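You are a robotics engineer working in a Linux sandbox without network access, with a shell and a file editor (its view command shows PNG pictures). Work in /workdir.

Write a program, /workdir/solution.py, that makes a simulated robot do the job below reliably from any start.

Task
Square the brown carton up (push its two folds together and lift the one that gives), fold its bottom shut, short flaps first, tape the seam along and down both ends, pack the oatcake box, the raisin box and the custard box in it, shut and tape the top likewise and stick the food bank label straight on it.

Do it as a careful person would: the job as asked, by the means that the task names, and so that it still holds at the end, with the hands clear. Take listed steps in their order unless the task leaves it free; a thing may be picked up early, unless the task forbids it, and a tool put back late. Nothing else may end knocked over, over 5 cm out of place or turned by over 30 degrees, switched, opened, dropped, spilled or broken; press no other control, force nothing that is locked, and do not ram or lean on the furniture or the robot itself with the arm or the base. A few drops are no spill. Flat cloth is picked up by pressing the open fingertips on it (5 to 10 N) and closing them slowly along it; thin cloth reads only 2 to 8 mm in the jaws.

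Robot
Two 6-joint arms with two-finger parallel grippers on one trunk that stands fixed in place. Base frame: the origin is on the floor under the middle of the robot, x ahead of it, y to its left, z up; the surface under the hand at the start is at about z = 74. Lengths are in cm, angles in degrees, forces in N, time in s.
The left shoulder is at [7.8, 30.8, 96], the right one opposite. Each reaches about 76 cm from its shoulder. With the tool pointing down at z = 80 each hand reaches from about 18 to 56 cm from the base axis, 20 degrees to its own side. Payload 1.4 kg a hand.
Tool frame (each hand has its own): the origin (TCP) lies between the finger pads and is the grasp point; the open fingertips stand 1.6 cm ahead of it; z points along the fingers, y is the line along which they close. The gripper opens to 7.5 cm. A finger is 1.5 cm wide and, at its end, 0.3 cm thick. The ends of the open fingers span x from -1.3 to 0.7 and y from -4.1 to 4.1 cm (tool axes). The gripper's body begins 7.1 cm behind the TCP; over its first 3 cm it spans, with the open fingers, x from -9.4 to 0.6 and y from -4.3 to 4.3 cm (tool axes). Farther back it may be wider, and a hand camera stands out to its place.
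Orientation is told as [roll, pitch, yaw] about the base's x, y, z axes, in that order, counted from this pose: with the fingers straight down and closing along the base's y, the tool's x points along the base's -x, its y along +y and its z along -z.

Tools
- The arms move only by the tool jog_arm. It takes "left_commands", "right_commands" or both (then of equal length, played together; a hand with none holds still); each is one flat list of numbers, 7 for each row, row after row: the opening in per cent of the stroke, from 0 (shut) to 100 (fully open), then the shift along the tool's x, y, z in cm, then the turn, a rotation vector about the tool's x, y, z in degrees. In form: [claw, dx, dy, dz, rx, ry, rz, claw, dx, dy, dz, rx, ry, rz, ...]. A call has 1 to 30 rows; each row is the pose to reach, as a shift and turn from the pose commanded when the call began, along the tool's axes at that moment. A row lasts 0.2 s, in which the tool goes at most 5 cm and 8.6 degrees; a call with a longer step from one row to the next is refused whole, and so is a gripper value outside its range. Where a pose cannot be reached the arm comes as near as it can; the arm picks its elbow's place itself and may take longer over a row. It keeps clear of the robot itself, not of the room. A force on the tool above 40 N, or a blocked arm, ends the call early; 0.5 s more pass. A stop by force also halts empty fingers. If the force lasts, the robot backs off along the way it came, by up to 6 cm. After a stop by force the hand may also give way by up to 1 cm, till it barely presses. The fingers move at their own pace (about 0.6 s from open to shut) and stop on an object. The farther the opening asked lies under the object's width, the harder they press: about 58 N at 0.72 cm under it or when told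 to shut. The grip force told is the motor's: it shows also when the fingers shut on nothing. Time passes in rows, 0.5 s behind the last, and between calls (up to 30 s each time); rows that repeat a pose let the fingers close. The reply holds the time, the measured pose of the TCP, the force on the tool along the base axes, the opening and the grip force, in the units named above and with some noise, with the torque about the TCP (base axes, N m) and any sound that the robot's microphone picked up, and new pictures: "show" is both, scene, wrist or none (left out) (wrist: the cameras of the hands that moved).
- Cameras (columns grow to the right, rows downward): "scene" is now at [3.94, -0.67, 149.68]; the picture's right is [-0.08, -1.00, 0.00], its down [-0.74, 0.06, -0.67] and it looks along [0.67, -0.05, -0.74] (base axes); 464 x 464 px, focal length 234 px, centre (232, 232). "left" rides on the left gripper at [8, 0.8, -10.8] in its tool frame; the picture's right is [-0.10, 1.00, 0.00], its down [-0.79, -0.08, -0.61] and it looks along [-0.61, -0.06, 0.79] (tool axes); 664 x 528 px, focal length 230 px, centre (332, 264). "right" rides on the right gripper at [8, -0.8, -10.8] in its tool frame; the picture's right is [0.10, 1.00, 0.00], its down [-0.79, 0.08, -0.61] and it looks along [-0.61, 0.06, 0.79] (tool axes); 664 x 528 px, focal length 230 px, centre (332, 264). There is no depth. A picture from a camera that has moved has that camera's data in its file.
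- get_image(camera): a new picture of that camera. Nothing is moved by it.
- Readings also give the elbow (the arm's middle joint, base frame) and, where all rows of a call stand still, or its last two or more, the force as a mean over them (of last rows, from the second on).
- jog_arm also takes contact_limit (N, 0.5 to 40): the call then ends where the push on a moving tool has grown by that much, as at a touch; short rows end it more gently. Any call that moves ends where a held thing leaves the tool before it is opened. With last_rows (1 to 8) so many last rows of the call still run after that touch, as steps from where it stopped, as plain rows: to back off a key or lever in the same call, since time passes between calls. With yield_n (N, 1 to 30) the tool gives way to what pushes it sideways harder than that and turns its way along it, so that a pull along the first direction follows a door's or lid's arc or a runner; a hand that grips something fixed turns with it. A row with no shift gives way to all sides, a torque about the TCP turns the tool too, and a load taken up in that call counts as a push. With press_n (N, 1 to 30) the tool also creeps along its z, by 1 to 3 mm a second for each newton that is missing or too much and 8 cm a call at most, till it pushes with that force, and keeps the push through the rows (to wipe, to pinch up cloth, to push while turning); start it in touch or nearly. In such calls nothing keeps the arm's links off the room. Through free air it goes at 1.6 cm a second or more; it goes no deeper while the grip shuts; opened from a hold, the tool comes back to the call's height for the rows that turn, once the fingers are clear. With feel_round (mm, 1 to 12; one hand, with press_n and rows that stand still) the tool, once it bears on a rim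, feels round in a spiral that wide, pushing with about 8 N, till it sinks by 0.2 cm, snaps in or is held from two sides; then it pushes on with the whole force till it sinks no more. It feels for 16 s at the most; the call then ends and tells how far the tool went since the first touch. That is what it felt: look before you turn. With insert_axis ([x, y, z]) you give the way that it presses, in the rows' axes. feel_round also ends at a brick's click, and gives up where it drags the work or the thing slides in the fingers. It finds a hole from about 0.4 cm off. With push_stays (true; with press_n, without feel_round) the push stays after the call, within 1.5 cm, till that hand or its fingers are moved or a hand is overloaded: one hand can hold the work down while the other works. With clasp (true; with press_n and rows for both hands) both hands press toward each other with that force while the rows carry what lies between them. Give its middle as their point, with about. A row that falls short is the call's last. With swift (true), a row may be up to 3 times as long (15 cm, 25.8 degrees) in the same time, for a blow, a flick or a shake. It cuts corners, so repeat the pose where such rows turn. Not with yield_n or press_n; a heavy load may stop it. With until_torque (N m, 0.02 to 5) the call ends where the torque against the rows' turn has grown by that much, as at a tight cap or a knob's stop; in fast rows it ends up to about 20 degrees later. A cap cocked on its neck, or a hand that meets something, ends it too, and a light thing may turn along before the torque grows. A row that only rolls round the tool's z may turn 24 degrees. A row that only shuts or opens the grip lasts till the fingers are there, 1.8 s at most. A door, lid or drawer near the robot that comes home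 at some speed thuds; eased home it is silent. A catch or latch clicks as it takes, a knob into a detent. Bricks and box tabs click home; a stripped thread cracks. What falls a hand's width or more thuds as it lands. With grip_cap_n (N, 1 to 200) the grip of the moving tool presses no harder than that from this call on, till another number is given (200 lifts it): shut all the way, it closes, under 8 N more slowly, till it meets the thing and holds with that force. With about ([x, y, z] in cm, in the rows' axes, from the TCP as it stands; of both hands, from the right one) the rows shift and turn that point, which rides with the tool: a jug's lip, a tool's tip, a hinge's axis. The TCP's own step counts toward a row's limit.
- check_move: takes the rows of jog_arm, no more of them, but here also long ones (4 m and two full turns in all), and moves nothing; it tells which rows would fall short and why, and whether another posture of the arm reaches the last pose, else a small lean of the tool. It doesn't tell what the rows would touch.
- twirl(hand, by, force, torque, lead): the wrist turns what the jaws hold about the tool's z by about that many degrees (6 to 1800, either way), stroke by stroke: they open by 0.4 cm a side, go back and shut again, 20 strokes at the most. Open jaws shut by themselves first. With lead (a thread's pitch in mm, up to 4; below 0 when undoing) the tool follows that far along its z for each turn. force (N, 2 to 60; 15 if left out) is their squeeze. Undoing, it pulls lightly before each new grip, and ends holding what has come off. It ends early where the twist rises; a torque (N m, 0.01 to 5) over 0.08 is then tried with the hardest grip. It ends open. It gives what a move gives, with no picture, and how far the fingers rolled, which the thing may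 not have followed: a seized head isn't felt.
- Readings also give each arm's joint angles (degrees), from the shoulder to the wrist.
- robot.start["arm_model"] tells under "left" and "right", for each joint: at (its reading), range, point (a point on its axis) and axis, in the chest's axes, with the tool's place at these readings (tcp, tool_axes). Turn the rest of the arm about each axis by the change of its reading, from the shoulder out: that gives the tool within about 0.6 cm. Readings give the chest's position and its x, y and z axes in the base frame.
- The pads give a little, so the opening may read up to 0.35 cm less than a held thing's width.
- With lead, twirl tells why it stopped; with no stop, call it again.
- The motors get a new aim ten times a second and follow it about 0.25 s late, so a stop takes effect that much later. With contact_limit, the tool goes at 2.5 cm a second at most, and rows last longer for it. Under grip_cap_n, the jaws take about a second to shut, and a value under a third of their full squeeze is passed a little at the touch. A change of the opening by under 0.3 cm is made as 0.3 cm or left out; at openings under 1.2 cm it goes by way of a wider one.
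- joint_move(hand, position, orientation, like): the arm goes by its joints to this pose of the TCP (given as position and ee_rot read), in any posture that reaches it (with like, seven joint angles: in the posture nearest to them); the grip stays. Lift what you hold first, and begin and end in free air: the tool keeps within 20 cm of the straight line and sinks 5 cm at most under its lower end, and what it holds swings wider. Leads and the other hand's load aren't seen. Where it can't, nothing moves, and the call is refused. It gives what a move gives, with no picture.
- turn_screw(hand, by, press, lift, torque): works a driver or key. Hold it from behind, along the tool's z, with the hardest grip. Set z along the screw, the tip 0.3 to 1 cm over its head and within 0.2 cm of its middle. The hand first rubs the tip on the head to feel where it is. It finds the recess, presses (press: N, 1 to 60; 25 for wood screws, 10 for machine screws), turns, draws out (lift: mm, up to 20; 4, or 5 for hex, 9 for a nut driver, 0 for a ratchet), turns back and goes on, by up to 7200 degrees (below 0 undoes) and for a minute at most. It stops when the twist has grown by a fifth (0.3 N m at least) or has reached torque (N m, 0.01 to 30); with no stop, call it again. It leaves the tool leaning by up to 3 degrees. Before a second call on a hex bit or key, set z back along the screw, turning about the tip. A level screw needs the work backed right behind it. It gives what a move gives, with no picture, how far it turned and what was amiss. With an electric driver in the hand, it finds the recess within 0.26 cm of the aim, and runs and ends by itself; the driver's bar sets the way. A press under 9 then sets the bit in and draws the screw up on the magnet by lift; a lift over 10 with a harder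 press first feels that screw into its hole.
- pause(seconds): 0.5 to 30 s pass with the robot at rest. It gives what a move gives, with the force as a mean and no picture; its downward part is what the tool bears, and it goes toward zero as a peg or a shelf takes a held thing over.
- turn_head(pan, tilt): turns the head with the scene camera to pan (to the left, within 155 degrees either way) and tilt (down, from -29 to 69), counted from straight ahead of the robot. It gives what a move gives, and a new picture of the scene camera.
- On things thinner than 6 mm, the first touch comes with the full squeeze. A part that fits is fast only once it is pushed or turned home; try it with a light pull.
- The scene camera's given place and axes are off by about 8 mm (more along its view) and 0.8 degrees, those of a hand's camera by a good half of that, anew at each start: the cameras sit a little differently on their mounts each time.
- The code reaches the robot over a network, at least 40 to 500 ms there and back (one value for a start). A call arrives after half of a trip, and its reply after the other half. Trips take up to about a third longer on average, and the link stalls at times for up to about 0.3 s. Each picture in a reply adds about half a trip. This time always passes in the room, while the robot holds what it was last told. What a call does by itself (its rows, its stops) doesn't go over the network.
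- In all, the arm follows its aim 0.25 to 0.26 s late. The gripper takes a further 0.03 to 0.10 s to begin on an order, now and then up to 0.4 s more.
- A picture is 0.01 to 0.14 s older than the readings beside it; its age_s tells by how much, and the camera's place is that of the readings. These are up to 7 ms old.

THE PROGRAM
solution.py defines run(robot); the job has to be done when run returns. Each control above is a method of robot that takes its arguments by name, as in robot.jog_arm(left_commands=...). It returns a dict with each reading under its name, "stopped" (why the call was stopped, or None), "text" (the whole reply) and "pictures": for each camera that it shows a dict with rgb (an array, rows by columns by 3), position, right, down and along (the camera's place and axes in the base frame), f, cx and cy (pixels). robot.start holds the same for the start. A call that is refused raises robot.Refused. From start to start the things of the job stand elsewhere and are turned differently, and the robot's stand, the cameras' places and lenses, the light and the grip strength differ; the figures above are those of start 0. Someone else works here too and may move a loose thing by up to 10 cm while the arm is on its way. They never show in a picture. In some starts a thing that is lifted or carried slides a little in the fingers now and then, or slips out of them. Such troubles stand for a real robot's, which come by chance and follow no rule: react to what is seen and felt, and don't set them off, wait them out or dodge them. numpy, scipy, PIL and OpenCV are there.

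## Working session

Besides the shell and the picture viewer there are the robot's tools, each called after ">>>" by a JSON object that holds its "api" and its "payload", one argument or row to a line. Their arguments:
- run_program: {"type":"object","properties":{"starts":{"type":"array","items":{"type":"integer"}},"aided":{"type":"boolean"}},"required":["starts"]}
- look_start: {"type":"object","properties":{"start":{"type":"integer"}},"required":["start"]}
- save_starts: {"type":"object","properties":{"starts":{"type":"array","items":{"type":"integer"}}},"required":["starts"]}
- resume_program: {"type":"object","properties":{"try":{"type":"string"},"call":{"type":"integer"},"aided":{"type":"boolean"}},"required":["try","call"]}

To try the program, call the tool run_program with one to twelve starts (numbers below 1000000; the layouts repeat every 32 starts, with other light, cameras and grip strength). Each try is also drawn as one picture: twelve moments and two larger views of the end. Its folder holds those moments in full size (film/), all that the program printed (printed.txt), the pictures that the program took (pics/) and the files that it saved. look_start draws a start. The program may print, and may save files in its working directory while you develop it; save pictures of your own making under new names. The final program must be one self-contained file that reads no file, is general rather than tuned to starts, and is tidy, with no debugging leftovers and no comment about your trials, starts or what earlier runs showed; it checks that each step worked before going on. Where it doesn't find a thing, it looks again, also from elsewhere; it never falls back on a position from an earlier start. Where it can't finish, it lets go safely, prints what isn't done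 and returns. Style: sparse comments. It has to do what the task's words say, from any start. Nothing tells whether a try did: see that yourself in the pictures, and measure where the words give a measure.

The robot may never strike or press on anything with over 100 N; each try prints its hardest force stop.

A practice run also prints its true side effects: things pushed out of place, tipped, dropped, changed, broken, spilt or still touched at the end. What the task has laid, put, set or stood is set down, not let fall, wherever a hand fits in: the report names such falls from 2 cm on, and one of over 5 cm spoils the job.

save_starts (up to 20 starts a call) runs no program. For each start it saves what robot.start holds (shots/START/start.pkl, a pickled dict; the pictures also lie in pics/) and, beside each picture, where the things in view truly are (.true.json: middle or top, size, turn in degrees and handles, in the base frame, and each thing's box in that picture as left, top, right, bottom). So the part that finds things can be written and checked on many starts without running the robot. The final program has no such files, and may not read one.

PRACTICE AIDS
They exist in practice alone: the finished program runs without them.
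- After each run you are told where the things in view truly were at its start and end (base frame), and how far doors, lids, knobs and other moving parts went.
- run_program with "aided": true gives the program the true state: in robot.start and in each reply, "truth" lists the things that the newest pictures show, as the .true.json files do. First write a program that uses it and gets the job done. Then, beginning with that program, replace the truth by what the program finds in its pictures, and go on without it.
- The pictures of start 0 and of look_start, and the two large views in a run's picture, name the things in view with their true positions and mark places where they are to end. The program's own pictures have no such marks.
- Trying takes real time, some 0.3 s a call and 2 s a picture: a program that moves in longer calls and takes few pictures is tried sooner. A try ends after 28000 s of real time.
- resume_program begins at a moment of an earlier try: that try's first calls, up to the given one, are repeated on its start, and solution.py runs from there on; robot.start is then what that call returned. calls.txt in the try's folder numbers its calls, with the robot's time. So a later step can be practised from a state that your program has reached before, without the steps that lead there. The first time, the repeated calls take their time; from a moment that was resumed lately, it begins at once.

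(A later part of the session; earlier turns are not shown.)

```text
truly, at the start (base frame, cm): brown carton middle [40.7, -6.7, 74.2], turned -90.0 degrees; oatcake box middle [32.1, 23.4, 76.0], turned 75.0 degrees; brown carton inside top [36.2, -6.7, 81.8], turned -90.0 degrees; raisin box middle [49.0, 11.6, 75.8], turned -51.0 degrees; custard box middle [62.6, 16.8, 76.1], turned 4.0 degrees; food bank label middle [64.0, 5.0, 81.5], turned -90.0 degrees; brown carton front bottom flap middle [31.8, -6.7, 74.2], turned to 0.0 degrees (shut 90.0, open 0.0); brown carton left bottom flap middle [32.2, -3.2, 74.8], turned to 0.0 degrees (shut 90.0, open 0.0); brown carton left wall middle [40.7, -3.2, 74.8], turned to 2.0 degrees (shut 90.0, open 0.0); brown carton back bottom flap middle [31.7, -21.7, 75.1], turned to 0.0 degrees (shut 90.0, open 0.0); brown carton back wall middle [40.6, -21.7, 75.1], turned to 178.0 degrees (shut 90.0, open 0.0); brown carton left top flap middle [49.2, -3.2, 74.8], turned to 0.0 degrees (shut 90.0, open 0.0); brown carton front top flap middle [49.5, -6.7, 74.2], turned to 0.0 degrees (shut 90.0, open 0.0); brown carton back top flap middle [49.5, -21.7, 75.1], turned to 0.0 degrees (shut 90.0, open 0.0); label feeder middle [66.6, 5.0, 77.7], turned -90.0 degrees; red tape gun middle [48.4, -44.6, 76.9], turned 10.0 degrees
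truly, at the end (base frame, cm): brown carton middle [46.7, -1.0, 79.2], turned -90.0 degrees; food bank label middle [41.8, -1.1, 84.6], turned -180.0 degrees; red tape gun middle [48.4, -45.1, 76.9], turned 10.0 degrees
truly, parts that move: brown carton front bottom flap turns from 90 (shut) to 0 (open) degrees: 0 at the start, -2 to 90.5 on the way, 90 at the end; brown carton left bottom flap turns from 90 (shut) to 0 (open) degrees: 0 at the start, 0 to 161.5 on the way, 89.7 at the end; brown carton left wall turns from 90 (shut) to 0 (open) degrees: 2 at the start, 2 to 135 on the way, 87.9 at the end; brown carton back bottom flap turns from 90 (shut) to 0 (open) degrees: 0 at the start, -3.4 to 90.5 on the way, 90 at the end; brown carton back wall turns from 90 (shut) to 0 (open) degrees: 178 at the start, 45 to 178 on the way, 92.1 at the end; brown carton left top flap turns from 90 (shut) to 0 (open) degrees: 0 at the start, 0 to 96.7 on the way, 89.7 at the end; brown carton front top flap turns from 90 (shut) to 0 (open) degrees: 0 at the start, -1.4 to 90.3 on the way, 90 at the end; brown carton back top flap turns from 90 (shut) to 0 (open) degrees: 0 at the start, -10.9 to 90.3 on the way, 89.1 at the end
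clear_table: a finger came down on the custard box
clear_table: a finger came down on the custard box
  ! t1254 stopped in row 4 (left hand): the held thing left the tool; the commanded pose is now the measured one
stick_label: the label is not in the hand
[done t1326] foo[41.8, -1.1, 84.6] y-180 t0 0.72 [3.5 0.4 10.8] 0.24 
END stow 1374.2

start 11: the program ran to its end; ended at 1144 s after 678 calls; force stops 0; side effects: wj gun on the floor; picture: runs/127_start11/film.png
truly, at the start (base frame, cm): brown carton middle [45.6, -14.8, 74.2], turned -91.0 degrees; oatcake box middle [36.1, 19.6, 76.0], turned -100.0 degrees; brown carton inside top [41.1, -14.7, 81.8], turned -91.0 degrees; raisin box middle [49.0, 6.6, 75.8], turned 25.0 degrees; custard box middle [47.8, 21.0, 76.1], turned -47.0 degrees; food bank label middle [70.5, 0.0, 81.5], turned -110.0 degrees; brown carton left bottom flap middle [37.1, -11.1, 74.8], turned to 0.0 degrees (shut 90.0, open 0.0); brown carton front bottom flap middle [36.7, -14.6, 74.2], turned to 0.0 degrees (shut 90.0, open 0.0); brown carton left wall middle [45.6, -11.3, 74.8], turned to 2.0 degrees (shut 90.0, open 0.0); brown carton back bottom flap middle [36.4, -29.6, 75.1], turned to 0.0 degrees (shut 90.0, open 0.0); brown carton back wall middle [45.3, -29.8, 75.1], turned to 178.0 degrees (shut 90.0, open 0.0); brown carton left top flap middle [54.1, -11.4, 74.8], turned to 0.0 degrees (shut 90.0, open 0.0); brown carton front top flap middle [54.4, -14.9, 74.2], turned to 0.0 degrees (shut 90.0, open 0.0); brown carton back top flap middle [54.2, -29.9, 75.1], turned to 0.0 degrees (shut 90.0, open 0.0)
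truly, at the end (base frame, cm): food bank label middle [70.5, 0.0, 81.5], turned -110.0 degrees
truly, parts that move: brown carton left bottom flap turns from 90 (shut) to 0 (open) degrees: 0 at the start, 0 to 160.5 on the way, 89.7 at the end; brown carton front bottom flap turns from 90 (shut) to 0 (open) degrees: 0 at the start, -2.4 to 90.5 on the way, 90 at the end; brown carton left wall turns from 90 (shut) to 0 (open) degrees: 2 at the start, 2 to 135 on the way, 87.6 at the end; brown carton back bottom flap turns from 90 (shut) to 0 (open) degrees: 0 at the start, -4.9 to 90.5 on the way, 90 at the end; brown carton back wall turns from 90 (shut) to 0 (open) degrees: 178 at the start, 45 to 178 on the way, 92.4 at the end; brown carton left top flap turns from 90 (shut) to 0 (open) degrees: 0 at the start, 0 to 96.9 on the way, 89.9 at the end; brown carton front top flap turns from 90 (shut) to 0 (open) degrees: 0 at the start, -0.8 to 90.3 on the way, 90 at the end; brown carton back top flap turns from 90 (shut) to 0 (open) degrees: 0 at the start, -3 to 90.3 on the way, 90.2 at the end
tape_end: the tape does not cover the seam and the end
  ! t1092 heard: thud
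  ! t1092 stopped in row 28 (right hand): the held thing left the tool; the commanded pose is now the measured one
tape_end: an arm was stopped on its way
  ! t1095 heard: thud, thud
tape_end: the tape gun is not to be seen as it should be
tape_end: the tape gun is not to be seen as it should be
TROUBLE tape4 the tape gun is not to be seen as it should be 1141.1
END tape4 1141.1

start 14: the program ran to its end; ended at 1759 s after 789 calls; force stops 0; side effects: none; picture: runs/127_start14/film.png
truly, at the start (base frame, cm): brown carton middle [42.0, -17.5, 74.2], turned -90.0 degrees; oatcake box middle [29.5, 14.3, 76.0], turned -99.0 degrees; brown carton inside top [37.5, -17.5, 81.8], turned -90.0 degrees; raisin box middle [29.3, 1.9, 75.8], turned -4.0 degrees; custard box middle [58.5, 7.7, 76.1], turned 157.0 degrees; food bank label middle [64.0, -5.0, 81.5], turned -90.0 degrees; brown carton back bottom flap middle [33.1, -32.5, 75.1], turned to 0.0 degrees (shut 90.0, open 0.0); brown carton back wall middle [42.0, -32.5, 75.1], turned to 178.0 degrees (shut 90.0, open 0.0); brown carton front bottom flap middle [33.1, -17.5, 74.2], turned to 0.0 degrees (shut 90.0, open 0.0); brown carton left bottom flap middle [33.5, -14.0, 74.8], turned to 0.0 degrees (shut 90.0, open 0.0); brown carton left wall middle [42.0, -14.0, 74.8], turned to 2.0 degrees (shut 90.0, open 0.0); brown carton back top flap middle [50.9, -32.5, 75.1], turned to 0.0 degrees (shut 90.0, open 0.0); brown carton front top flap middle [50.9, -17.5, 74.2], turned to 0.0 degrees (shut 90.0, open 0.0); brown carton left top flap middle [50.5, -14.0, 74.8], turned to 0.0 degrees (shut 90.0, open 0.0); red tape gun middle [48.4, -54.6, 76.9], turned 10.0 degrees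; label feeder middle [66.6, -5.0, 77.7], turned -90.0 degrees
truly, at the end (base frame, cm): brown carton middle [46.3, -0.7, 79.2], turned -87.0 degrees; food bank label middle [40.9, -3.1, 84.5], turned -178.0 degrees; red tape gun middle [48.1, -55.2, 76.9], turned 8.0 degrees
truly, parts that move: brown carton back bottom flap turns from 90 (shut) to 0 (open) degrees: 0 at the start, -9.1 to 90.5 on the way, 90 at the end; brown carton back wall turns from 90 (shut) to 0 (open) degrees: 178 at the start, 45 to 178 on the way, 92.2 at the end; brown carton front bottom flap turns from 90 (shut) to 0 (open) degrees: 0 at the start, -2.9 to 90.4 on the way, 90 at the end; brown carton left bottom flap turns from 90 (shut) to 0 (open) degrees: 0 at the start, -0.4 to 156.5 on the way, 89.7 at the end; brown carton left wall turns from 90 (shut) to 0 (open) degrees: 2 at the start, 2 to 135 on the way, 87.8 at the end; brown carton back top flap turns from 90 (shut) to 0 (open) degrees: 0 at the start, -5.4 to 90.3 on the way, 89.9 at the end; brown carton front top flap turns from 90 (shut) to 0 (open) degrees: 0 at the start, -4 to 90.3 on the way, 90 at the end; brown carton left top flap turns from 90 (shut) to 0 (open) degrees: 0 at the start, -0.9 to 96.9 on the way, 89.7 at the end
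square_up: the fold did not come up
tape_end: the carton does not come into place
[done t1702] foo[40.9, -3.1, 84.5] y-178 t0 2.28 [2.7 -1.6 10.8] 3.04 
END stow 1753.0

start 15: the program ran to its end; ended at 450 s after 259 calls; force stops 0; side effects: wj gun on the floor; picture: runs/127_start15/film.png
truly, at the start (base frame, cm): brown carton middle [48.8, -5.4, 74.2], turned -80.0 degrees; oatcake box middle [42.2, 23.3, 76.0], turned 94.0 degrees; brown carton inside top [44.4, -6.2, 81.8], turned -80.0 degrees; raisin box middle [56.1, 13.5, 75.8], turned -126.0 degrees; custard box middle [60.1, 26.1, 76.1], turned -169.0 degrees; food bank label middle [76.7, 13.3, 81.5], turned -120.0 degrees; brown carton left bottom flap middle [39.8, -3.4, 74.8], turned to 0.0 degrees (shut 90.0, open 0.0); brown carton front bottom flap middle [40.0, -6.9, 74.2], turned to 0.0 degrees (shut 90.0, open 0.0); brown carton left wall middle [48.2, -1.9, 74.8], turned to 2.0 degrees (shut 90.0, open 0.0); brown carton back bottom flap middle [42.7, -21.7, 75.1], turned to 0.0 degrees (shut 90.0, open 0.0); brown carton back wall middle [51.4, -20.1, 75.1], turned to 178.0 degrees (shut 90.0, open 0.0); brown carton left top flap middle [56.5, -0.4, 74.8], turned to 0.0 degrees (shut 90.0, open 0.0); brown carton front top flap middle [57.5, -3.8, 74.2], turned to 0.0 degrees (shut 90.0, open 0.0); brown carton back top flap middle [60.1, -18.6, 75.1], turned to 0.0 degrees (shut 90.0, open 0.0)
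truly, at the end (base frame, cm): brown carton middle [34.2, -0.2, 86.6], turned -89.0 degrees; oatcake box middle [36.8, 39.0, 76.0], turned 92.0 degrees; raisin box middle [50.4, 48.2, 75.8], turned -88.0 degrees; custard box middle [39.5, 50.4, 76.1], turned -178.0 degrees; food bank label middle [76.7, 13.3, 81.5], turned -120.0 degrees
truly, parts that move: brown carton left bottom flap turns from 90 (shut) to 0 (open) degrees: 0 at the start, 0 to 159.3 on the way, 94 at the end; brown carton front bottom flap turns from 90 (shut) to 0 (open) degrees: 0 at the start, -1.6 to 90.6 on the way, 53.3 at the end; brown carton left wall turns from 90 (shut) to 0 (open) degrees: 2 at the start, 2 to 135 on the way, 87.4 at the end; brown carton back bottom flap turns from 90 (shut) to 0 (open) degrees: 0 at the start, -1.7 to 90.6 on the way, 53.4 at the end; brown carton back wall turns from 90 (shut) to 0 (open) degrees: 178 at the start, 45 to 178 on the way, 92.6 at the end; brown carton left top flap turns from 90 (shut) to 0 (open) degrees: 0 at the start, 0 to 0 on the way, 0 at the end; brown carton front top flap turns from 90 (shut) to 0 (open) degrees: 0 at the start, -0.8 to 4.3 on the way, 0.6 at the end; brown carton back top flap turns from 90 (shut) to 0 (open) degrees: 0 at the start, 0 to 6 on the way, 1.1 at the end
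  ! t382 heard: thud
  ! t382 stopped in row 27 (right hand): the held thing left the tool; the commanded pose is now the measured one
tape_end: an arm was stopped on its way
  ! t385 heard: thud, thud, thud
  ! t401 left hand out of reach, approached as far as the arm can: row 11 (row 11: joint 4 at its end (1 is at the shoulder); short by 0.9 cm and 4.0 degrees)
  ! t402 left hand out of reach, approached as far as the arm can: row 3 (row 3: joint 4 at its end (1 is at the shoulder); short by 1.9 cm and 7.0 degrees)
tape_end: an arm was stopped on its way
tape_end: the tape gun is not to be seen as it should be
tape_end: the tape gun is not to be seen as it should be
TROUBLE tape1 the tape gun is not to be seen as it should be 446.9
END tape1 446.9

start 16: the program ran to its end; ended at 1267 s after 751 calls; force stops 0; side effects: none; picture: runs/127_start16/film.png
truly, at the start (base frame, cm): oatcake box middle [44.0, 20.1, 76.0], turned -78.0 degrees; brown carton inside top [47.7, -8.8, 81.8], turned -93.0 degrees; raisin box middle [47.1, 8.3, 75.8], turned -179.0 degrees; custard box middle [62.5, 21.2, 76.1], turned 148.0 degrees; food bank label middle [70.4, -1.5, 81.5], turned -93.0 degrees; brown carton front bottom flap middle [43.3, -8.6, 74.2], turned to 0.0 degrees (shut 90.0, open 0.0); brown carton left bottom flap middle [43.9, -5.1, 74.8], turned to 0.0 degrees (shut 90.0, open 0.0); brown carton back bottom flap middle [42.6, -23.6, 75.1], turned to 0.0 degrees (shut 90.0, open 0.0); brown carton left wall middle [52.4, -5.5, 74.8], turned to 2.0 degrees (shut 90.0, open 0.0); brown carton back wall middle [51.5, -24.0, 75.1], turned to 178.0 degrees (shut 90.0, open 0.0); brown carton left top flap middle [60.8, -5.9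, 74.8], turned to 0.0 degrees (shut 90.0, open 0.0); brown carton front top flap middle [61.1, -9.5, 74.2], turned to 0.0 degrees (shut 90.0, open 0.0)
truly, at the end (base frame, cm): brown carton middle [33.8, -2.2, 79.2], turned 95.0 degrees; custard box middle [40.9, -3.1, 80.8], turned -173.0 degrees; food bank label middle [70.4, -1.5, 81.5], turned -93.0 degrees
truly, parts that move: brown carton front bottom flap turns from 90 (shut) to 0 (open) degrees: 0 at the start, -2.3 to 90.6 on the way, 90 at the end; brown carton left bottom flap turns from 90 (shut) to 0 (open) degrees: 0 at the start, 0 to 162.8 on the way, 89.7 at the end; brown carton back bottom flap turns from 90 (shut) to 0 (open) degrees: 0 at the start, -7.9 to 90.6 on the way, 90 at the end; brown carton left wall turns from 90 (shut) to 0 (open) degrees: 2 at the start, 2 to 135 on the way, 87.9 at the end; brown carton back wall turns from 90 (shut) to 0 (open) degrees: 178 at the start, 45 to 178 on the way, 92.1 at the end; brown carton left top flap turns from 90 (shut) to 0 (open) degrees: 0 at the start, -0.2 to 96.8 on the way, 88.6 at the end; brown carton front top flap turns from 90 (shut) to 0 (open) degrees: 0 at the start, -0.6 to 90.3 on the way, 52.7 at the end; brown carton back top flap turns from 90 (shut) to 0 (open) degrees: 0 at the start, -5.1 to 90.3 on the way, 53.3 at the end
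  ! t740 stopped in row 4 (left hand): the held thing left the tool; the commanded pose is now the measured one
pack: an arm was stopped on its way
tape_end: the tape does not cover the seam and the end
tape_end: the tape does not cover the seam and the end
  ! t1152 right hand out of reach, approached as far as the arm can: row 1 (row 1: the arm can't take that pose from this posture; short by 0.0 cm and 3.0 degrees)
tape_end: the tape does not cover the seam and the end
tape_end: the tape does not cover the seam and the end
TROUBLE tape3 the tape does not cover the seam and the end 1263.3
END tape3 1263.3

start 18: the program ran to its end; ended at 804 s after 449 calls; force stops 7, the hardest at 44 N; side effects: wj oatcakes on the floor; wj raisins on the floor; wj custard on the floor; wj oatcakes was dropped, not set down; picture: runs/127_start18/film.png
truly, at the start (base frame, cm): brown carton middle [38.9, -15.7, 74.2], turned -97.0 degrees; oatcake box middle [27.0, 14.4, 76.0], turned 83.0 degrees; brown carton inside top [34.4, -15.2, 81.8], turned -97.0 degrees; raisin box middle [38.3, 5.5, 75.8], turned -98.0 degrees; custard box middle [47.0, 7.4, 76.1], turned -91.0 degrees; food bank label middle [59.6, 6.5, 81.5], turned -56.0 degrees; brown carton left wall middle [39.3, -12.2, 74.8], turned to 2.0 degrees (shut 90.0, open 0.0); brown carton left bottom flap middle [30.9, -11.2, 74.8], turned to 0.0 degrees (shut 90.0, open 0.0); brown carton front bottom flap middle [30.1, -14.6, 74.2], turned to 0.0 degrees (shut 90.0, open 0.0); brown carton left top flap middle [47.7, -13.2, 74.8], turned to 0.0 degrees (shut 90.0, open 0.0); brown carton back wall middle [37.1, -30.6, 75.1], turned to 178.0 degrees (shut 90.0, open 0.0); brown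 carton front top flap middle [47.7, -16.7, 74.2], turned to 0.0 degrees (shut 90.0, open 0.0); brown carton back bottom flap middle [28.3, -29.5, 75.1], turned to 0.0 degrees (shut 90.0, open 0.0); brown carton back top flap middle [45.9, -31.6, 75.1], turned to 0.0 degrees (shut 90.0, open 0.0); label feeder middle [61.7, 8.0, 77.7], turned -56.0 degrees; red tape gun middle [41.2, -53.9, 76.9], turned 25.0 degrees
truly, at the end (base frame, cm): food bank label middle [62.5, 8.5, 81.5], turned -57.0 degrees; brown carton back top flap middle [36.1, 39.9, 88.3], turned to 19.1 degrees (shut 90.0, open 0.0); brown carton front top flap middle [35.9, 39.8, 74.3], turned to 1.2 degrees (shut 90.0, open 0.0); brown carton left top flap middle [34.7, 28.8, 81.9], turned to 0.5 degrees (shut 90.0, open 0.0); brown carton right top flap middle [37.8, 51.0, 81.8], turned to -1.0 degrees (shut 90.0, open 0.0); brown carton back wall middle [44.7, 38.7, 89.5], turned to 90.6 degrees (shut 90.0, open 0.0); brown carton right wall middle [46.2, 49.7, 81.9], turned to 89.4 degrees (shut 90.0, open 0.0); red tape gun middle [41.2, -54.4, 76.9], turned 23.0 degrees
truly, parts that move: brown carton left wall turns from 90 (shut) to 0 (open) degrees: 2 at the start, 2 to 135 on the way, 89.4 at the end; brown carton left bottom flap turns from 90 (shut) to 0 (open) degrees: 0 at the start, 0 to 158.5 on the way, 91.3 at the end; brown carton front bottom flap turns from 90 (shut) to 0 (open) degrees: 0 at the start, -2.4 to 90.6 on the way, 90.3 at the end; brown carton left top flap turns from 90 (shut) to 0 (open) degrees: 0 at the start, 0 to 0.7 on the way, 0.5 at the end; brown carton back wall turns from 90 (shut) to 0 (open) degrees: 178 at the start, 45 to 178 on the way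, 90.6 at the end; brown carton front top flap turns from 90 (shut) to 0 (open) degrees: 0 at the start, -1.2 to 3.8 on the way, 1.2 at the end; brown carton back bottom flap turns from 90 (shut) to 0 (open) degrees: 0 at the start, -2.3 to 90.5 on the way, 89.5 at the end; brown carton back top flap turns from 90 (shut) to 0 (open) degrees: 0 at the start, -1.1 to 36.9 on the way, 19.1 at the end
  ! t654 stopped in row 2 (left hand): the force on the tool passed its limit at 42 N (the readings are from after the stop); the commanded pose is now the measured one
pack: an arm was stopped
  ! t702 stopped in row 2 (left hand): the force on the tool passed its limit at 40 N (the readings are from after the stop); the commanded pose is now the measured one
pack: an arm was stopped
  ! t752 stopped in row 2 (left hand): the force on the tool passed its limit at 42 N (the readings are from after the stop); the commanded pose is now the measured one
pack: an arm was stopped
  ! t755 stopped in row 12 (left hand): the force on the tool passed its limit at 40 N (the readings are from after the stop); the commanded pose is now the measured one
  ! t759 heard: thud, thud
  ! t759 stopped in row 14 (left hand): the force on the tool passed its limit at 41 N (the readings are from after the stop); the commanded pose is now the measured one
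setting down: an arm was stopped on its way
  ! t762 stopped in row 3 (left hand): the force on the tool passed its limit at 43 N (the readings are from after the stop); the commanded pose is now the measured one
setting down: an arm was stopped
  ! t765 stopped in row 4 (left hand): the force on the tool passed its limit at 44 N (the readings are from after the stop); the commanded pose is now the measured one
setting down: an arm was stopped
  ! t780 heard: thud
pack: the oatcake box is not to be seen as it should be
TROUBLE pack1 the oatcake box is not to be seen as it should be 800.4
END pack1 800.4
```

```bash
cd /workdir && wc -l src/*.py && sed -n 1,330p src/job.py
```

```text
   240 src/bot.py
    60 src/dev.py
   421 src/eyes.py
    67 src/fake.py
   914 src/job.py
   173 src/kin.py
    12 src/main.py
   187 src/poses.py
    17 src/x1.py
     1 src/x2.py
  2092 total


# ---------------------------------------------------------------- looking and recovering

class Worker(Body):
    def __init__(self, robot):
        super().__init__(robot)
        self.table = Block((65, -10, TABLE - 10), 0, (90, 150, 10))
        self.things, self.packed, self.put_down = {}, [], None
        self.form, self.hinge, self.limp = FLAT_FORM, UPTURNED, True
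        self.label = self.gun_home = self.feeder_home = self.holder = None
        pictures = robot.start['pictures']
        self.white = {hand: table_shade(View(pictures[hand]))[1] for hand in HANDS}
        self.mount = {hand: find_hand_mount(pictures[hand], self.white[hand], self.arm[hand]) for hand in HANDS}

    def blocks(self, *without):
        return [self.table] + [b for name, b in self.things.items() if name not in without]

    def slack(self, hand, aims, *without):
        """The least room, in cm, that these aims leave to the joints' limits and to things not meant to be touched."""
        least = np.inf
        for aim in aims:
            q, margin = aim.joints(hand)
            if margin < 0:
                return margin - 10
            s = balls(hand, q, (aim.grip or 0) * 0.075)
            asked = balls(hand, q + give(hand, q, aim.p, aim.f)) if aim.f.any() else s
            least = min(least, margin / 3, off_plate(s), off_plate(asked), *(b.gap(s) for b in self.blocks(*without)[1:]))
        return least

    def go(self, left=None, right=None, **options):
        if not self.move(left, right, **options):
            raise Trouble('an arm was stopped')

    def one(self, hand, aims, **options):
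        self.go(**{hand: aims}, **options)

    def both(self, aims, **options):
        self.go(*map(aims, HANDS), **options)

    def leave(self, hand):
        way, self.arm[hand].way_out = self.arm[hand].way_out, []
        self.one(hand, way, step=1.5)

    def wait(self, seconds):
        self.take(self.robot.pause(seconds=seconds))

    def look(self):
        view = View(self.robot.get_image(camera='scene')['pictures']['scene'], self.mount['scene'])
        arms = np.vstack([self.shape(h, ik(h, arm.p, arm.R)[0]) for h, arm in self.arm.items()])
        self.sight = Sight(view, table_shade(view)[0], arms)
        return self.sight

    def peer(self, hand):
        """A look through a hand's camera, with the dark fingers left out."""
        sight = Sight(View(self.robot.get_image(camera=hand)['pictures'][hand], self.mount[hand]), self.white[hand])
        arm = self.arm[hand]
        wedge = sight.area([arm.point(A(0.7, s * (arm.width / 2 + y), z)) for s in (1, -1) for y, z in ((1, 2.4), (6, -6), (6, -13))])
        sight.seen = 1 - cv2.dilate(cv2.medianBlur(fingers(sight.shade), 15), KERNEL) * wedge
        return sight

    def seek(self, name, finder):
        """Finds a thing in the newest picture, or else from other places."""
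        found = finder(self.sight)
        for pan, tilt in ((25, 62), (-25, 62)):
            if found is None:
                self.take(self.robot.turn_head(pan=pan, tilt=tilt))
                found = finder(self.look())
                self.take(self.robot.turn_head(**HEAD))
        for hand in HANDS:
            if found is None:
                self.travel(**{hand: LOOKOUT[hand]})
                found = finder(self.peer(hand))
                self.rest()
        if found is None:
            raise Trouble(f'the {name} is not to be seen as it should be')
        return found

    def survey(self):
        self.rest()
        self.look()
        for name in BOXES:
            if name not in self.packed:
                self.things[name] = self.seek(name, lambda sight: sight.box(name, self.top))
        self.things['gun'] = self.seek('tape gun', lambda sight: sight.gun(self.top))
        self.find_label(self.label is None)
        note(self, 'survey')

    def find_label(self, needed):
        def finder(sight):
            return sight.label(Block((self.edge + 36, self.side - 50, TABLE), 0, (36, 100, 5)))

        self.label = self.seek('label', finder) if needed else finder(self.sight) or self.label
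        self.things['feeder'] = Block(self.label.at(1.4), self.label.yaw, (14.2, 12, 7.6))

    def likeliest(self, sight, forms, guesses=()):
        fits = [(sight.card(self.top, self.things.get('gun'), form, guess), form) for form, guess in zip_longest(forms, guesses)]
        return max((f for f in fits if f[0] and f[0].fit > 0.88), key=lambda f: f[0].fit, default=None)

    def find_carton(self, *forms):
        """Surveys the table and finds the carton in the form it last had, or in the likeliest of those given."""
        self.survey()
        self.things['carton'], self.form = self.seek('carton', lambda sight: self.likeliest(sight, forms or [self.form]))
        note(self, 'carton')
        return self.things['carton']

    def expect(self, place, form=None):
        self.form = form or self.form
        self.things['carton'] = Block(place.foot, place.yaw, self.form.size)

    def unmoved(self, name, old, new, within):
        note(self, 'unmoved', name, new and (new.foot - old.foot)[:2], new and round(wrap(new.yaw - old.yaw, 180), 1), getattr(new, 'fit', ''))
        if new is None or norm(new.foot - old.foot) > within or abs(wrap(new.yaw - old.yaw, 180)) > 5 * within:
            raise Trouble(f'the {name} has moved')
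        return new

    def confirm_carton(self):
        carton = self.things['carton']
        self.unmoved('carton', carton, self.look().card(self.top, self.things.get('gun'), self.form, carton), 1.6)

    def back_off(self):
        """Sets down what a hand still holds and takes both hands clear."""
        for hand, arm in self.arm.items():
            if arm.width < 1 and arm.load:
                arm.held = arm.load = self.put_down = None
            way, arm.way_out, arm.loose = arm.way_out, [], arm.loose and self.holder is not None
            if not way and norm(arm.p - REST[hand].p) > 4:
                grip = arm.grip if arm.held is not None or arm.grip < 5 and arm.width < 0.15 else min(100, arm.width / 0.075 + 30)
                here = Aim(arm.p, arm.R, TCP, grip=grip)
                backward = -arm.R[:, 2] * (arm.held is None)
                options = [here.but(by) for by in (backward * 5 + Z * 3, backward * 2 + Z * 5, Z * 5, Z * 2)]
                way = [here, next((aim for aim in options if self.slack(hand, [aim], *self.things) > 0), here)]
            if way:
                self.move(**{hand: way}, step=1.2)
        for _ in range(3):
            try:
                return self.put_down and self.put_down()
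            except Trouble as trouble:
                print(f'setting down: {trouble}')

    def attempt(self, step, *args, tries=6):
        for left in reversed(range(tries)):
            try:
                return step(*args)
            except Trouble as trouble:
                print(f'{step.__name__}: {trouble}')
                self.back_off()
                if not left:
                    raise


# ---------------------------------------------------------------- the job

class Job(Worker):
    def begin(self):
        self.rest()
        self.mount['scene'] = find_mount(self.take(self.robot.turn_head(**HEAD))['pictures']['scene'])
        self.edge, self.side = self.look().table()
        self.top = Block((self.edge + 26, self.side - 63, TABLE), 0, (52, 126, 5))
        self.find_carton()

    def make_room(self):
        """Eases the label feeder back a little where it leaves the carton too little room."""
        for _ in range(3):
            self.find_carton()
            label, self.feeder_home = self.label, self.feeder_home or self.label
            by = min(56 - self.things['feeder'].corners()[:, 0].min(), 4 - norm(label.foot - self.feeder_home.foot))
            if by < 0.7:
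                return
            way = (-3, 4), (-2.5, -5.7), (1, -5.7), (3.2, -5.7)
            ways = [(hand, [label_aim(label, hand, *at, 0, tilt) for at in way]) for hand in HANDS for tilt in (56, 52)]
            hand, way = max(ways, key=lambda way: min(self.slack(*way, 'feeder'), 2))
            arm, along = self.arm[hand], label.W @ X
            self.travel(**{hand: way[0]})
            self.one(hand, way[1:3], step=2)
            self.steady(hand)
            arm.way_out = way[2::-1]
            self.one(hand, way[3], step=0.6)
            start, push, moved = arm.point(), 7, 0
            while push < 26 and moved < by - 0.4:
                self.one(hand, way[3].but(along * moved, p=start, f=along * push - Z * 2), step=0.5)
                gained = (arm.point() - start) @ along - moved
                push, moved = push + np.clip(3 - 3.5 * gained, -3, 2.5), moved + gained
                note(self, 'feeder', 'food bank label', moved, push)
            self.leave(hand)

    @property
    def spot(self):
        """Where the carton is worked on."""
        limit = self.things['feeder'].corners()[:, 0].min() - 15
        return Block((max(min(39, limit), self.edge + 9), -1, TABLE), 0, self.form.size)

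    # ------------------------------------------------------------ boxes

    @property
    def verge(self):
        """How far to the left the boxes have to lie to be out of the way."""
        return min(25.5, self.side - 21)

    def grasps(self, name, options):
        box, rated = self.things[name], []
        for grasp in options:
            aims = [box_aim(box, grasp, up, 100) for up in (0, 5)]
            if min(aim.joints('left')[1] for aim in aims) > 3:
                room = min(self.slack('left', aims[:1], name), 0.5)
                rated.append((abs(grasp[0]) * 3 + abs(grasp[1]) / 2 + abs(grasp[2]) * 2 - room * 25, room, grasp))
        return [grasp for _, room, grasp in sorted(rated) if room > -0.8]

    def lift_box(self, name, grasp):
        box = self.things[name]
        self.travel(box_aim(box, grasp, 5, 100))
        self.go(box_aim(box, grasp, 3.2))
        box = blend(box, self.unmoved(name, box, self.peer('left').box(name, Block(box.foot, 0, (24, 24, 4))), 2.4), 0.9)
        self.go(box_aim(box, grasp, 2.8))
        self.steady('left')
        self.go(box_aim(box, grasp), step=1)
        if self.left.p[2] > self.left.aim.point(TCP)[2] + 1:
            raise Trouble(f'a finger came down on the {name}')
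        self.go(box_aim(box, grasp, grip=0), hold=5, grip_cap_n=12)
        note(self, 'box', name, self.left.width)
        if abs(self.left.width - box.size[1]) > 0.7:
            raise Trouble(f'missed the {name}')
        del self.things[name]
        aim = self.left.aim
        along = aim.R.T @ box.W
        self.left.held = np.array([[*(aim.at + along @ A(x, 0, 2)), 3] for x in np.linspace(-1, 1, 3) * (box.size[0] / 2 - 2)])
        self.left.load, self.put_down = (1.2, aim.at), lambda: self.set_box(name, box, grasp)
        self.go(box_aim(box, grasp, 5.5), step=2)

    def release(self, by):
        self.left.held = self.left.load = self.put_down = None
        self.go(self.left.aim.but(grip=min(100, (self.left.width + by) / 0.075)), hold=3)

    def set_box(self, name, place, grasp):
        self.travel(box_aim(place, grasp, 5.5))
        self.go([box_aim(place, grasp, 1.5), box_aim(place, grasp, -0.2)], step=1.2)
        self.release(1.7)
        self.things[name] = place
        self.go(box_aim(place, grasp, 5))

    def parking(self, name, grasp, handy):
        """A free place at the left for a box held so; if handy, one where an upright hand can take it again."""
        box, level = self.things[name], (grasp[0], grasp[1], 0, grasp[3])
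        others = self.blocks(name)[1:] + [Block((50, self.verge - 42, TABLE), 0, (70, 80, 5))]
        places = [Block((x, y, TABLE), yaw, box.size) for x in np.arange(max(self.edge + 4.5, 27), 64, 1.5)
                  for y in np.arange(self.side - 4.5, self.verge + 2.5, -1) for yaw in (0, 90, 180, -90)]
        for place in sorted(places, key=lambda b: b.foot[0] - b.foot[1] + abs(wrap(b.yaw - box.yaw)) / 40):
            rim = place.rim()
            if rim[:, 0].min() < self.edge + 1.5 or rim[:, 1].max() > self.side - 1.5 or min(b.gap(rim) for b in others) < 2.7:
                continue
            slack = [self.slack('left', [box_aim(place, g, up, 97) for up in (0, 5.5)], name)
                     for g in (level, *pack_grasps(name))]
            if slack[0] > 0.5 and (not handy or max(slack[1:]) > 1):
                return place, level
        return None

    def park(self, name):
        options = [(shift, pitch, side, turn) for turn in (0, 180) for shift in (0, 2, -2)
                   for pitch in range(-50, 51, 10) for side in (0, 8, -8, 16, -16, 24, -24)]
        for handy, grasp in product((True, False), self.grasps(name, options)[:6]):
            found = self.parking(name, grasp, handy)
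            if found:
                self.lift_box(name, grasp)
                self.set_box(name, *found)
                return True
        return False

    def clear_table(self):
        zone = Block((50, self.verge - 40, TABLE), 0, (70, 80, 5))
        for _ in range(6):
            self.find_carton()
            names = [name for name in BOXES if name in self.things and zone.gap(self.things[name].rim()) < 0]
            if not names:
                return
            if not any(self.park(name) for name in sorted(names, key=lambda name: -self.things[name].foot[1])):
                break
        raise Trouble('no way to move the boxes aside')

    # ------------------------------------------------------------ squaring up

    def opening_slack(self, flat):
        swept = Block(flat.at(0, 6), flat.yaw, (25.2, 49.4, 15))
        room = min(spacing(b, swept) for name, b in self.things.items() if name != 'carton')
        room = min(room, flat.at(-14, 6)[0] - self.edge, flat.corners()[:, 0].min() - self.edge + 2)
        if room < 0:
            return room - 3
        tube = Block(flat.at(0, 7.6), flat.yaw, TUBE)
        feel, hold = pin_aims(flat)
        right = [raise_aim(flat, 0.2, a, out) for a, out in ((0, 2.5), (45, 0), (90, 0), (140, 0))]
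        right += [upend_aim(tube, 0, *more, grip=100) for more in ((45, -2.5), (27, 2.5, 0))]
        return min(room, self.slack('right', right, 'carton'), self.slack('left', [feel.but(Z * 5, f=Z * 0), feel, hold], 'carton'))

    def flat_place(self, flat):
        places = [Block((x, y, TABLE), yaw, FLAT) for x in np.arange(35, 54, 1.0) for y in range(-26, -3, 2) for yaw in range(-20, 21, 5)]
        places.sort(key=lambda b: norm(b.foot - flat.foot) + abs(b.yaw - flat.yaw) / 6 + abs(b.yaw) / 4 + abs(b.foot[1] + 13) / 3)
        best = -np.inf, None
        for place in places:
            best = max(best, (self.opening_slack(place), place), key=lambda b: b[0])
            if best[0] > 1.2:
                break
        return best

    def drag(self, flat, place):
        self.travel(*(drag_aim(flat, h, 6) for h in HANDS))
        self.confirm_carton()
        self.both(lambda h: drag_aim(flat, h, 0.2), step=1.5)
        z = {h: self.arm[h].point()[2] - TABLE for h in HANDS}
        way = [blend(flat, place, t) for t in np.linspace(0, 1, 5)]
        pull = {h: unit(drag_aim(place, h, 0).p - drag_aim(flat, h, 0).p + 1e-3) * 3 - Z * 6 for h in HANDS}
        self.both(lambda h: [drag_aim(flat, h, z[h], -Z * 6)] + [drag_aim(b, h, z[h], pull[h]) for b in way], step=1.2)
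        self.both(lambda h: [drag_aim(place, h, z[h], -Z * 3), drag_aim(place, h, z[h]), drag_aim(place, h, 6)])
        self.expect(place)

    def lay_out(self):
        """Slides the flat carton to where both hands can open it."""
        for _ in range(3):
            flat = self.things['carton']
            slack, place = self.flat_place(flat)
            note(self, 'lay', place.foot, place.yaw, slack, self.opening_slack(flat))
            if self.opening_slack(flat) > min(slack - 0.5, 0.7) and abs(flat.yaw) < 22:
                return
            self.drag(flat, place)
            self.find_carton()

    def pin(self, flat):
        """Gets the left fingertip onto the lower layer; returns the table's height as the right one reads it."""
        def aim(x, z, press=0):
            return feel.but(flat.W @ A(x + 1.6, 0, z), f=-Z * press)

        (feel, hold), over = pin_aims(flat), raise_aim(flat, 0, 0, 2.5)
```

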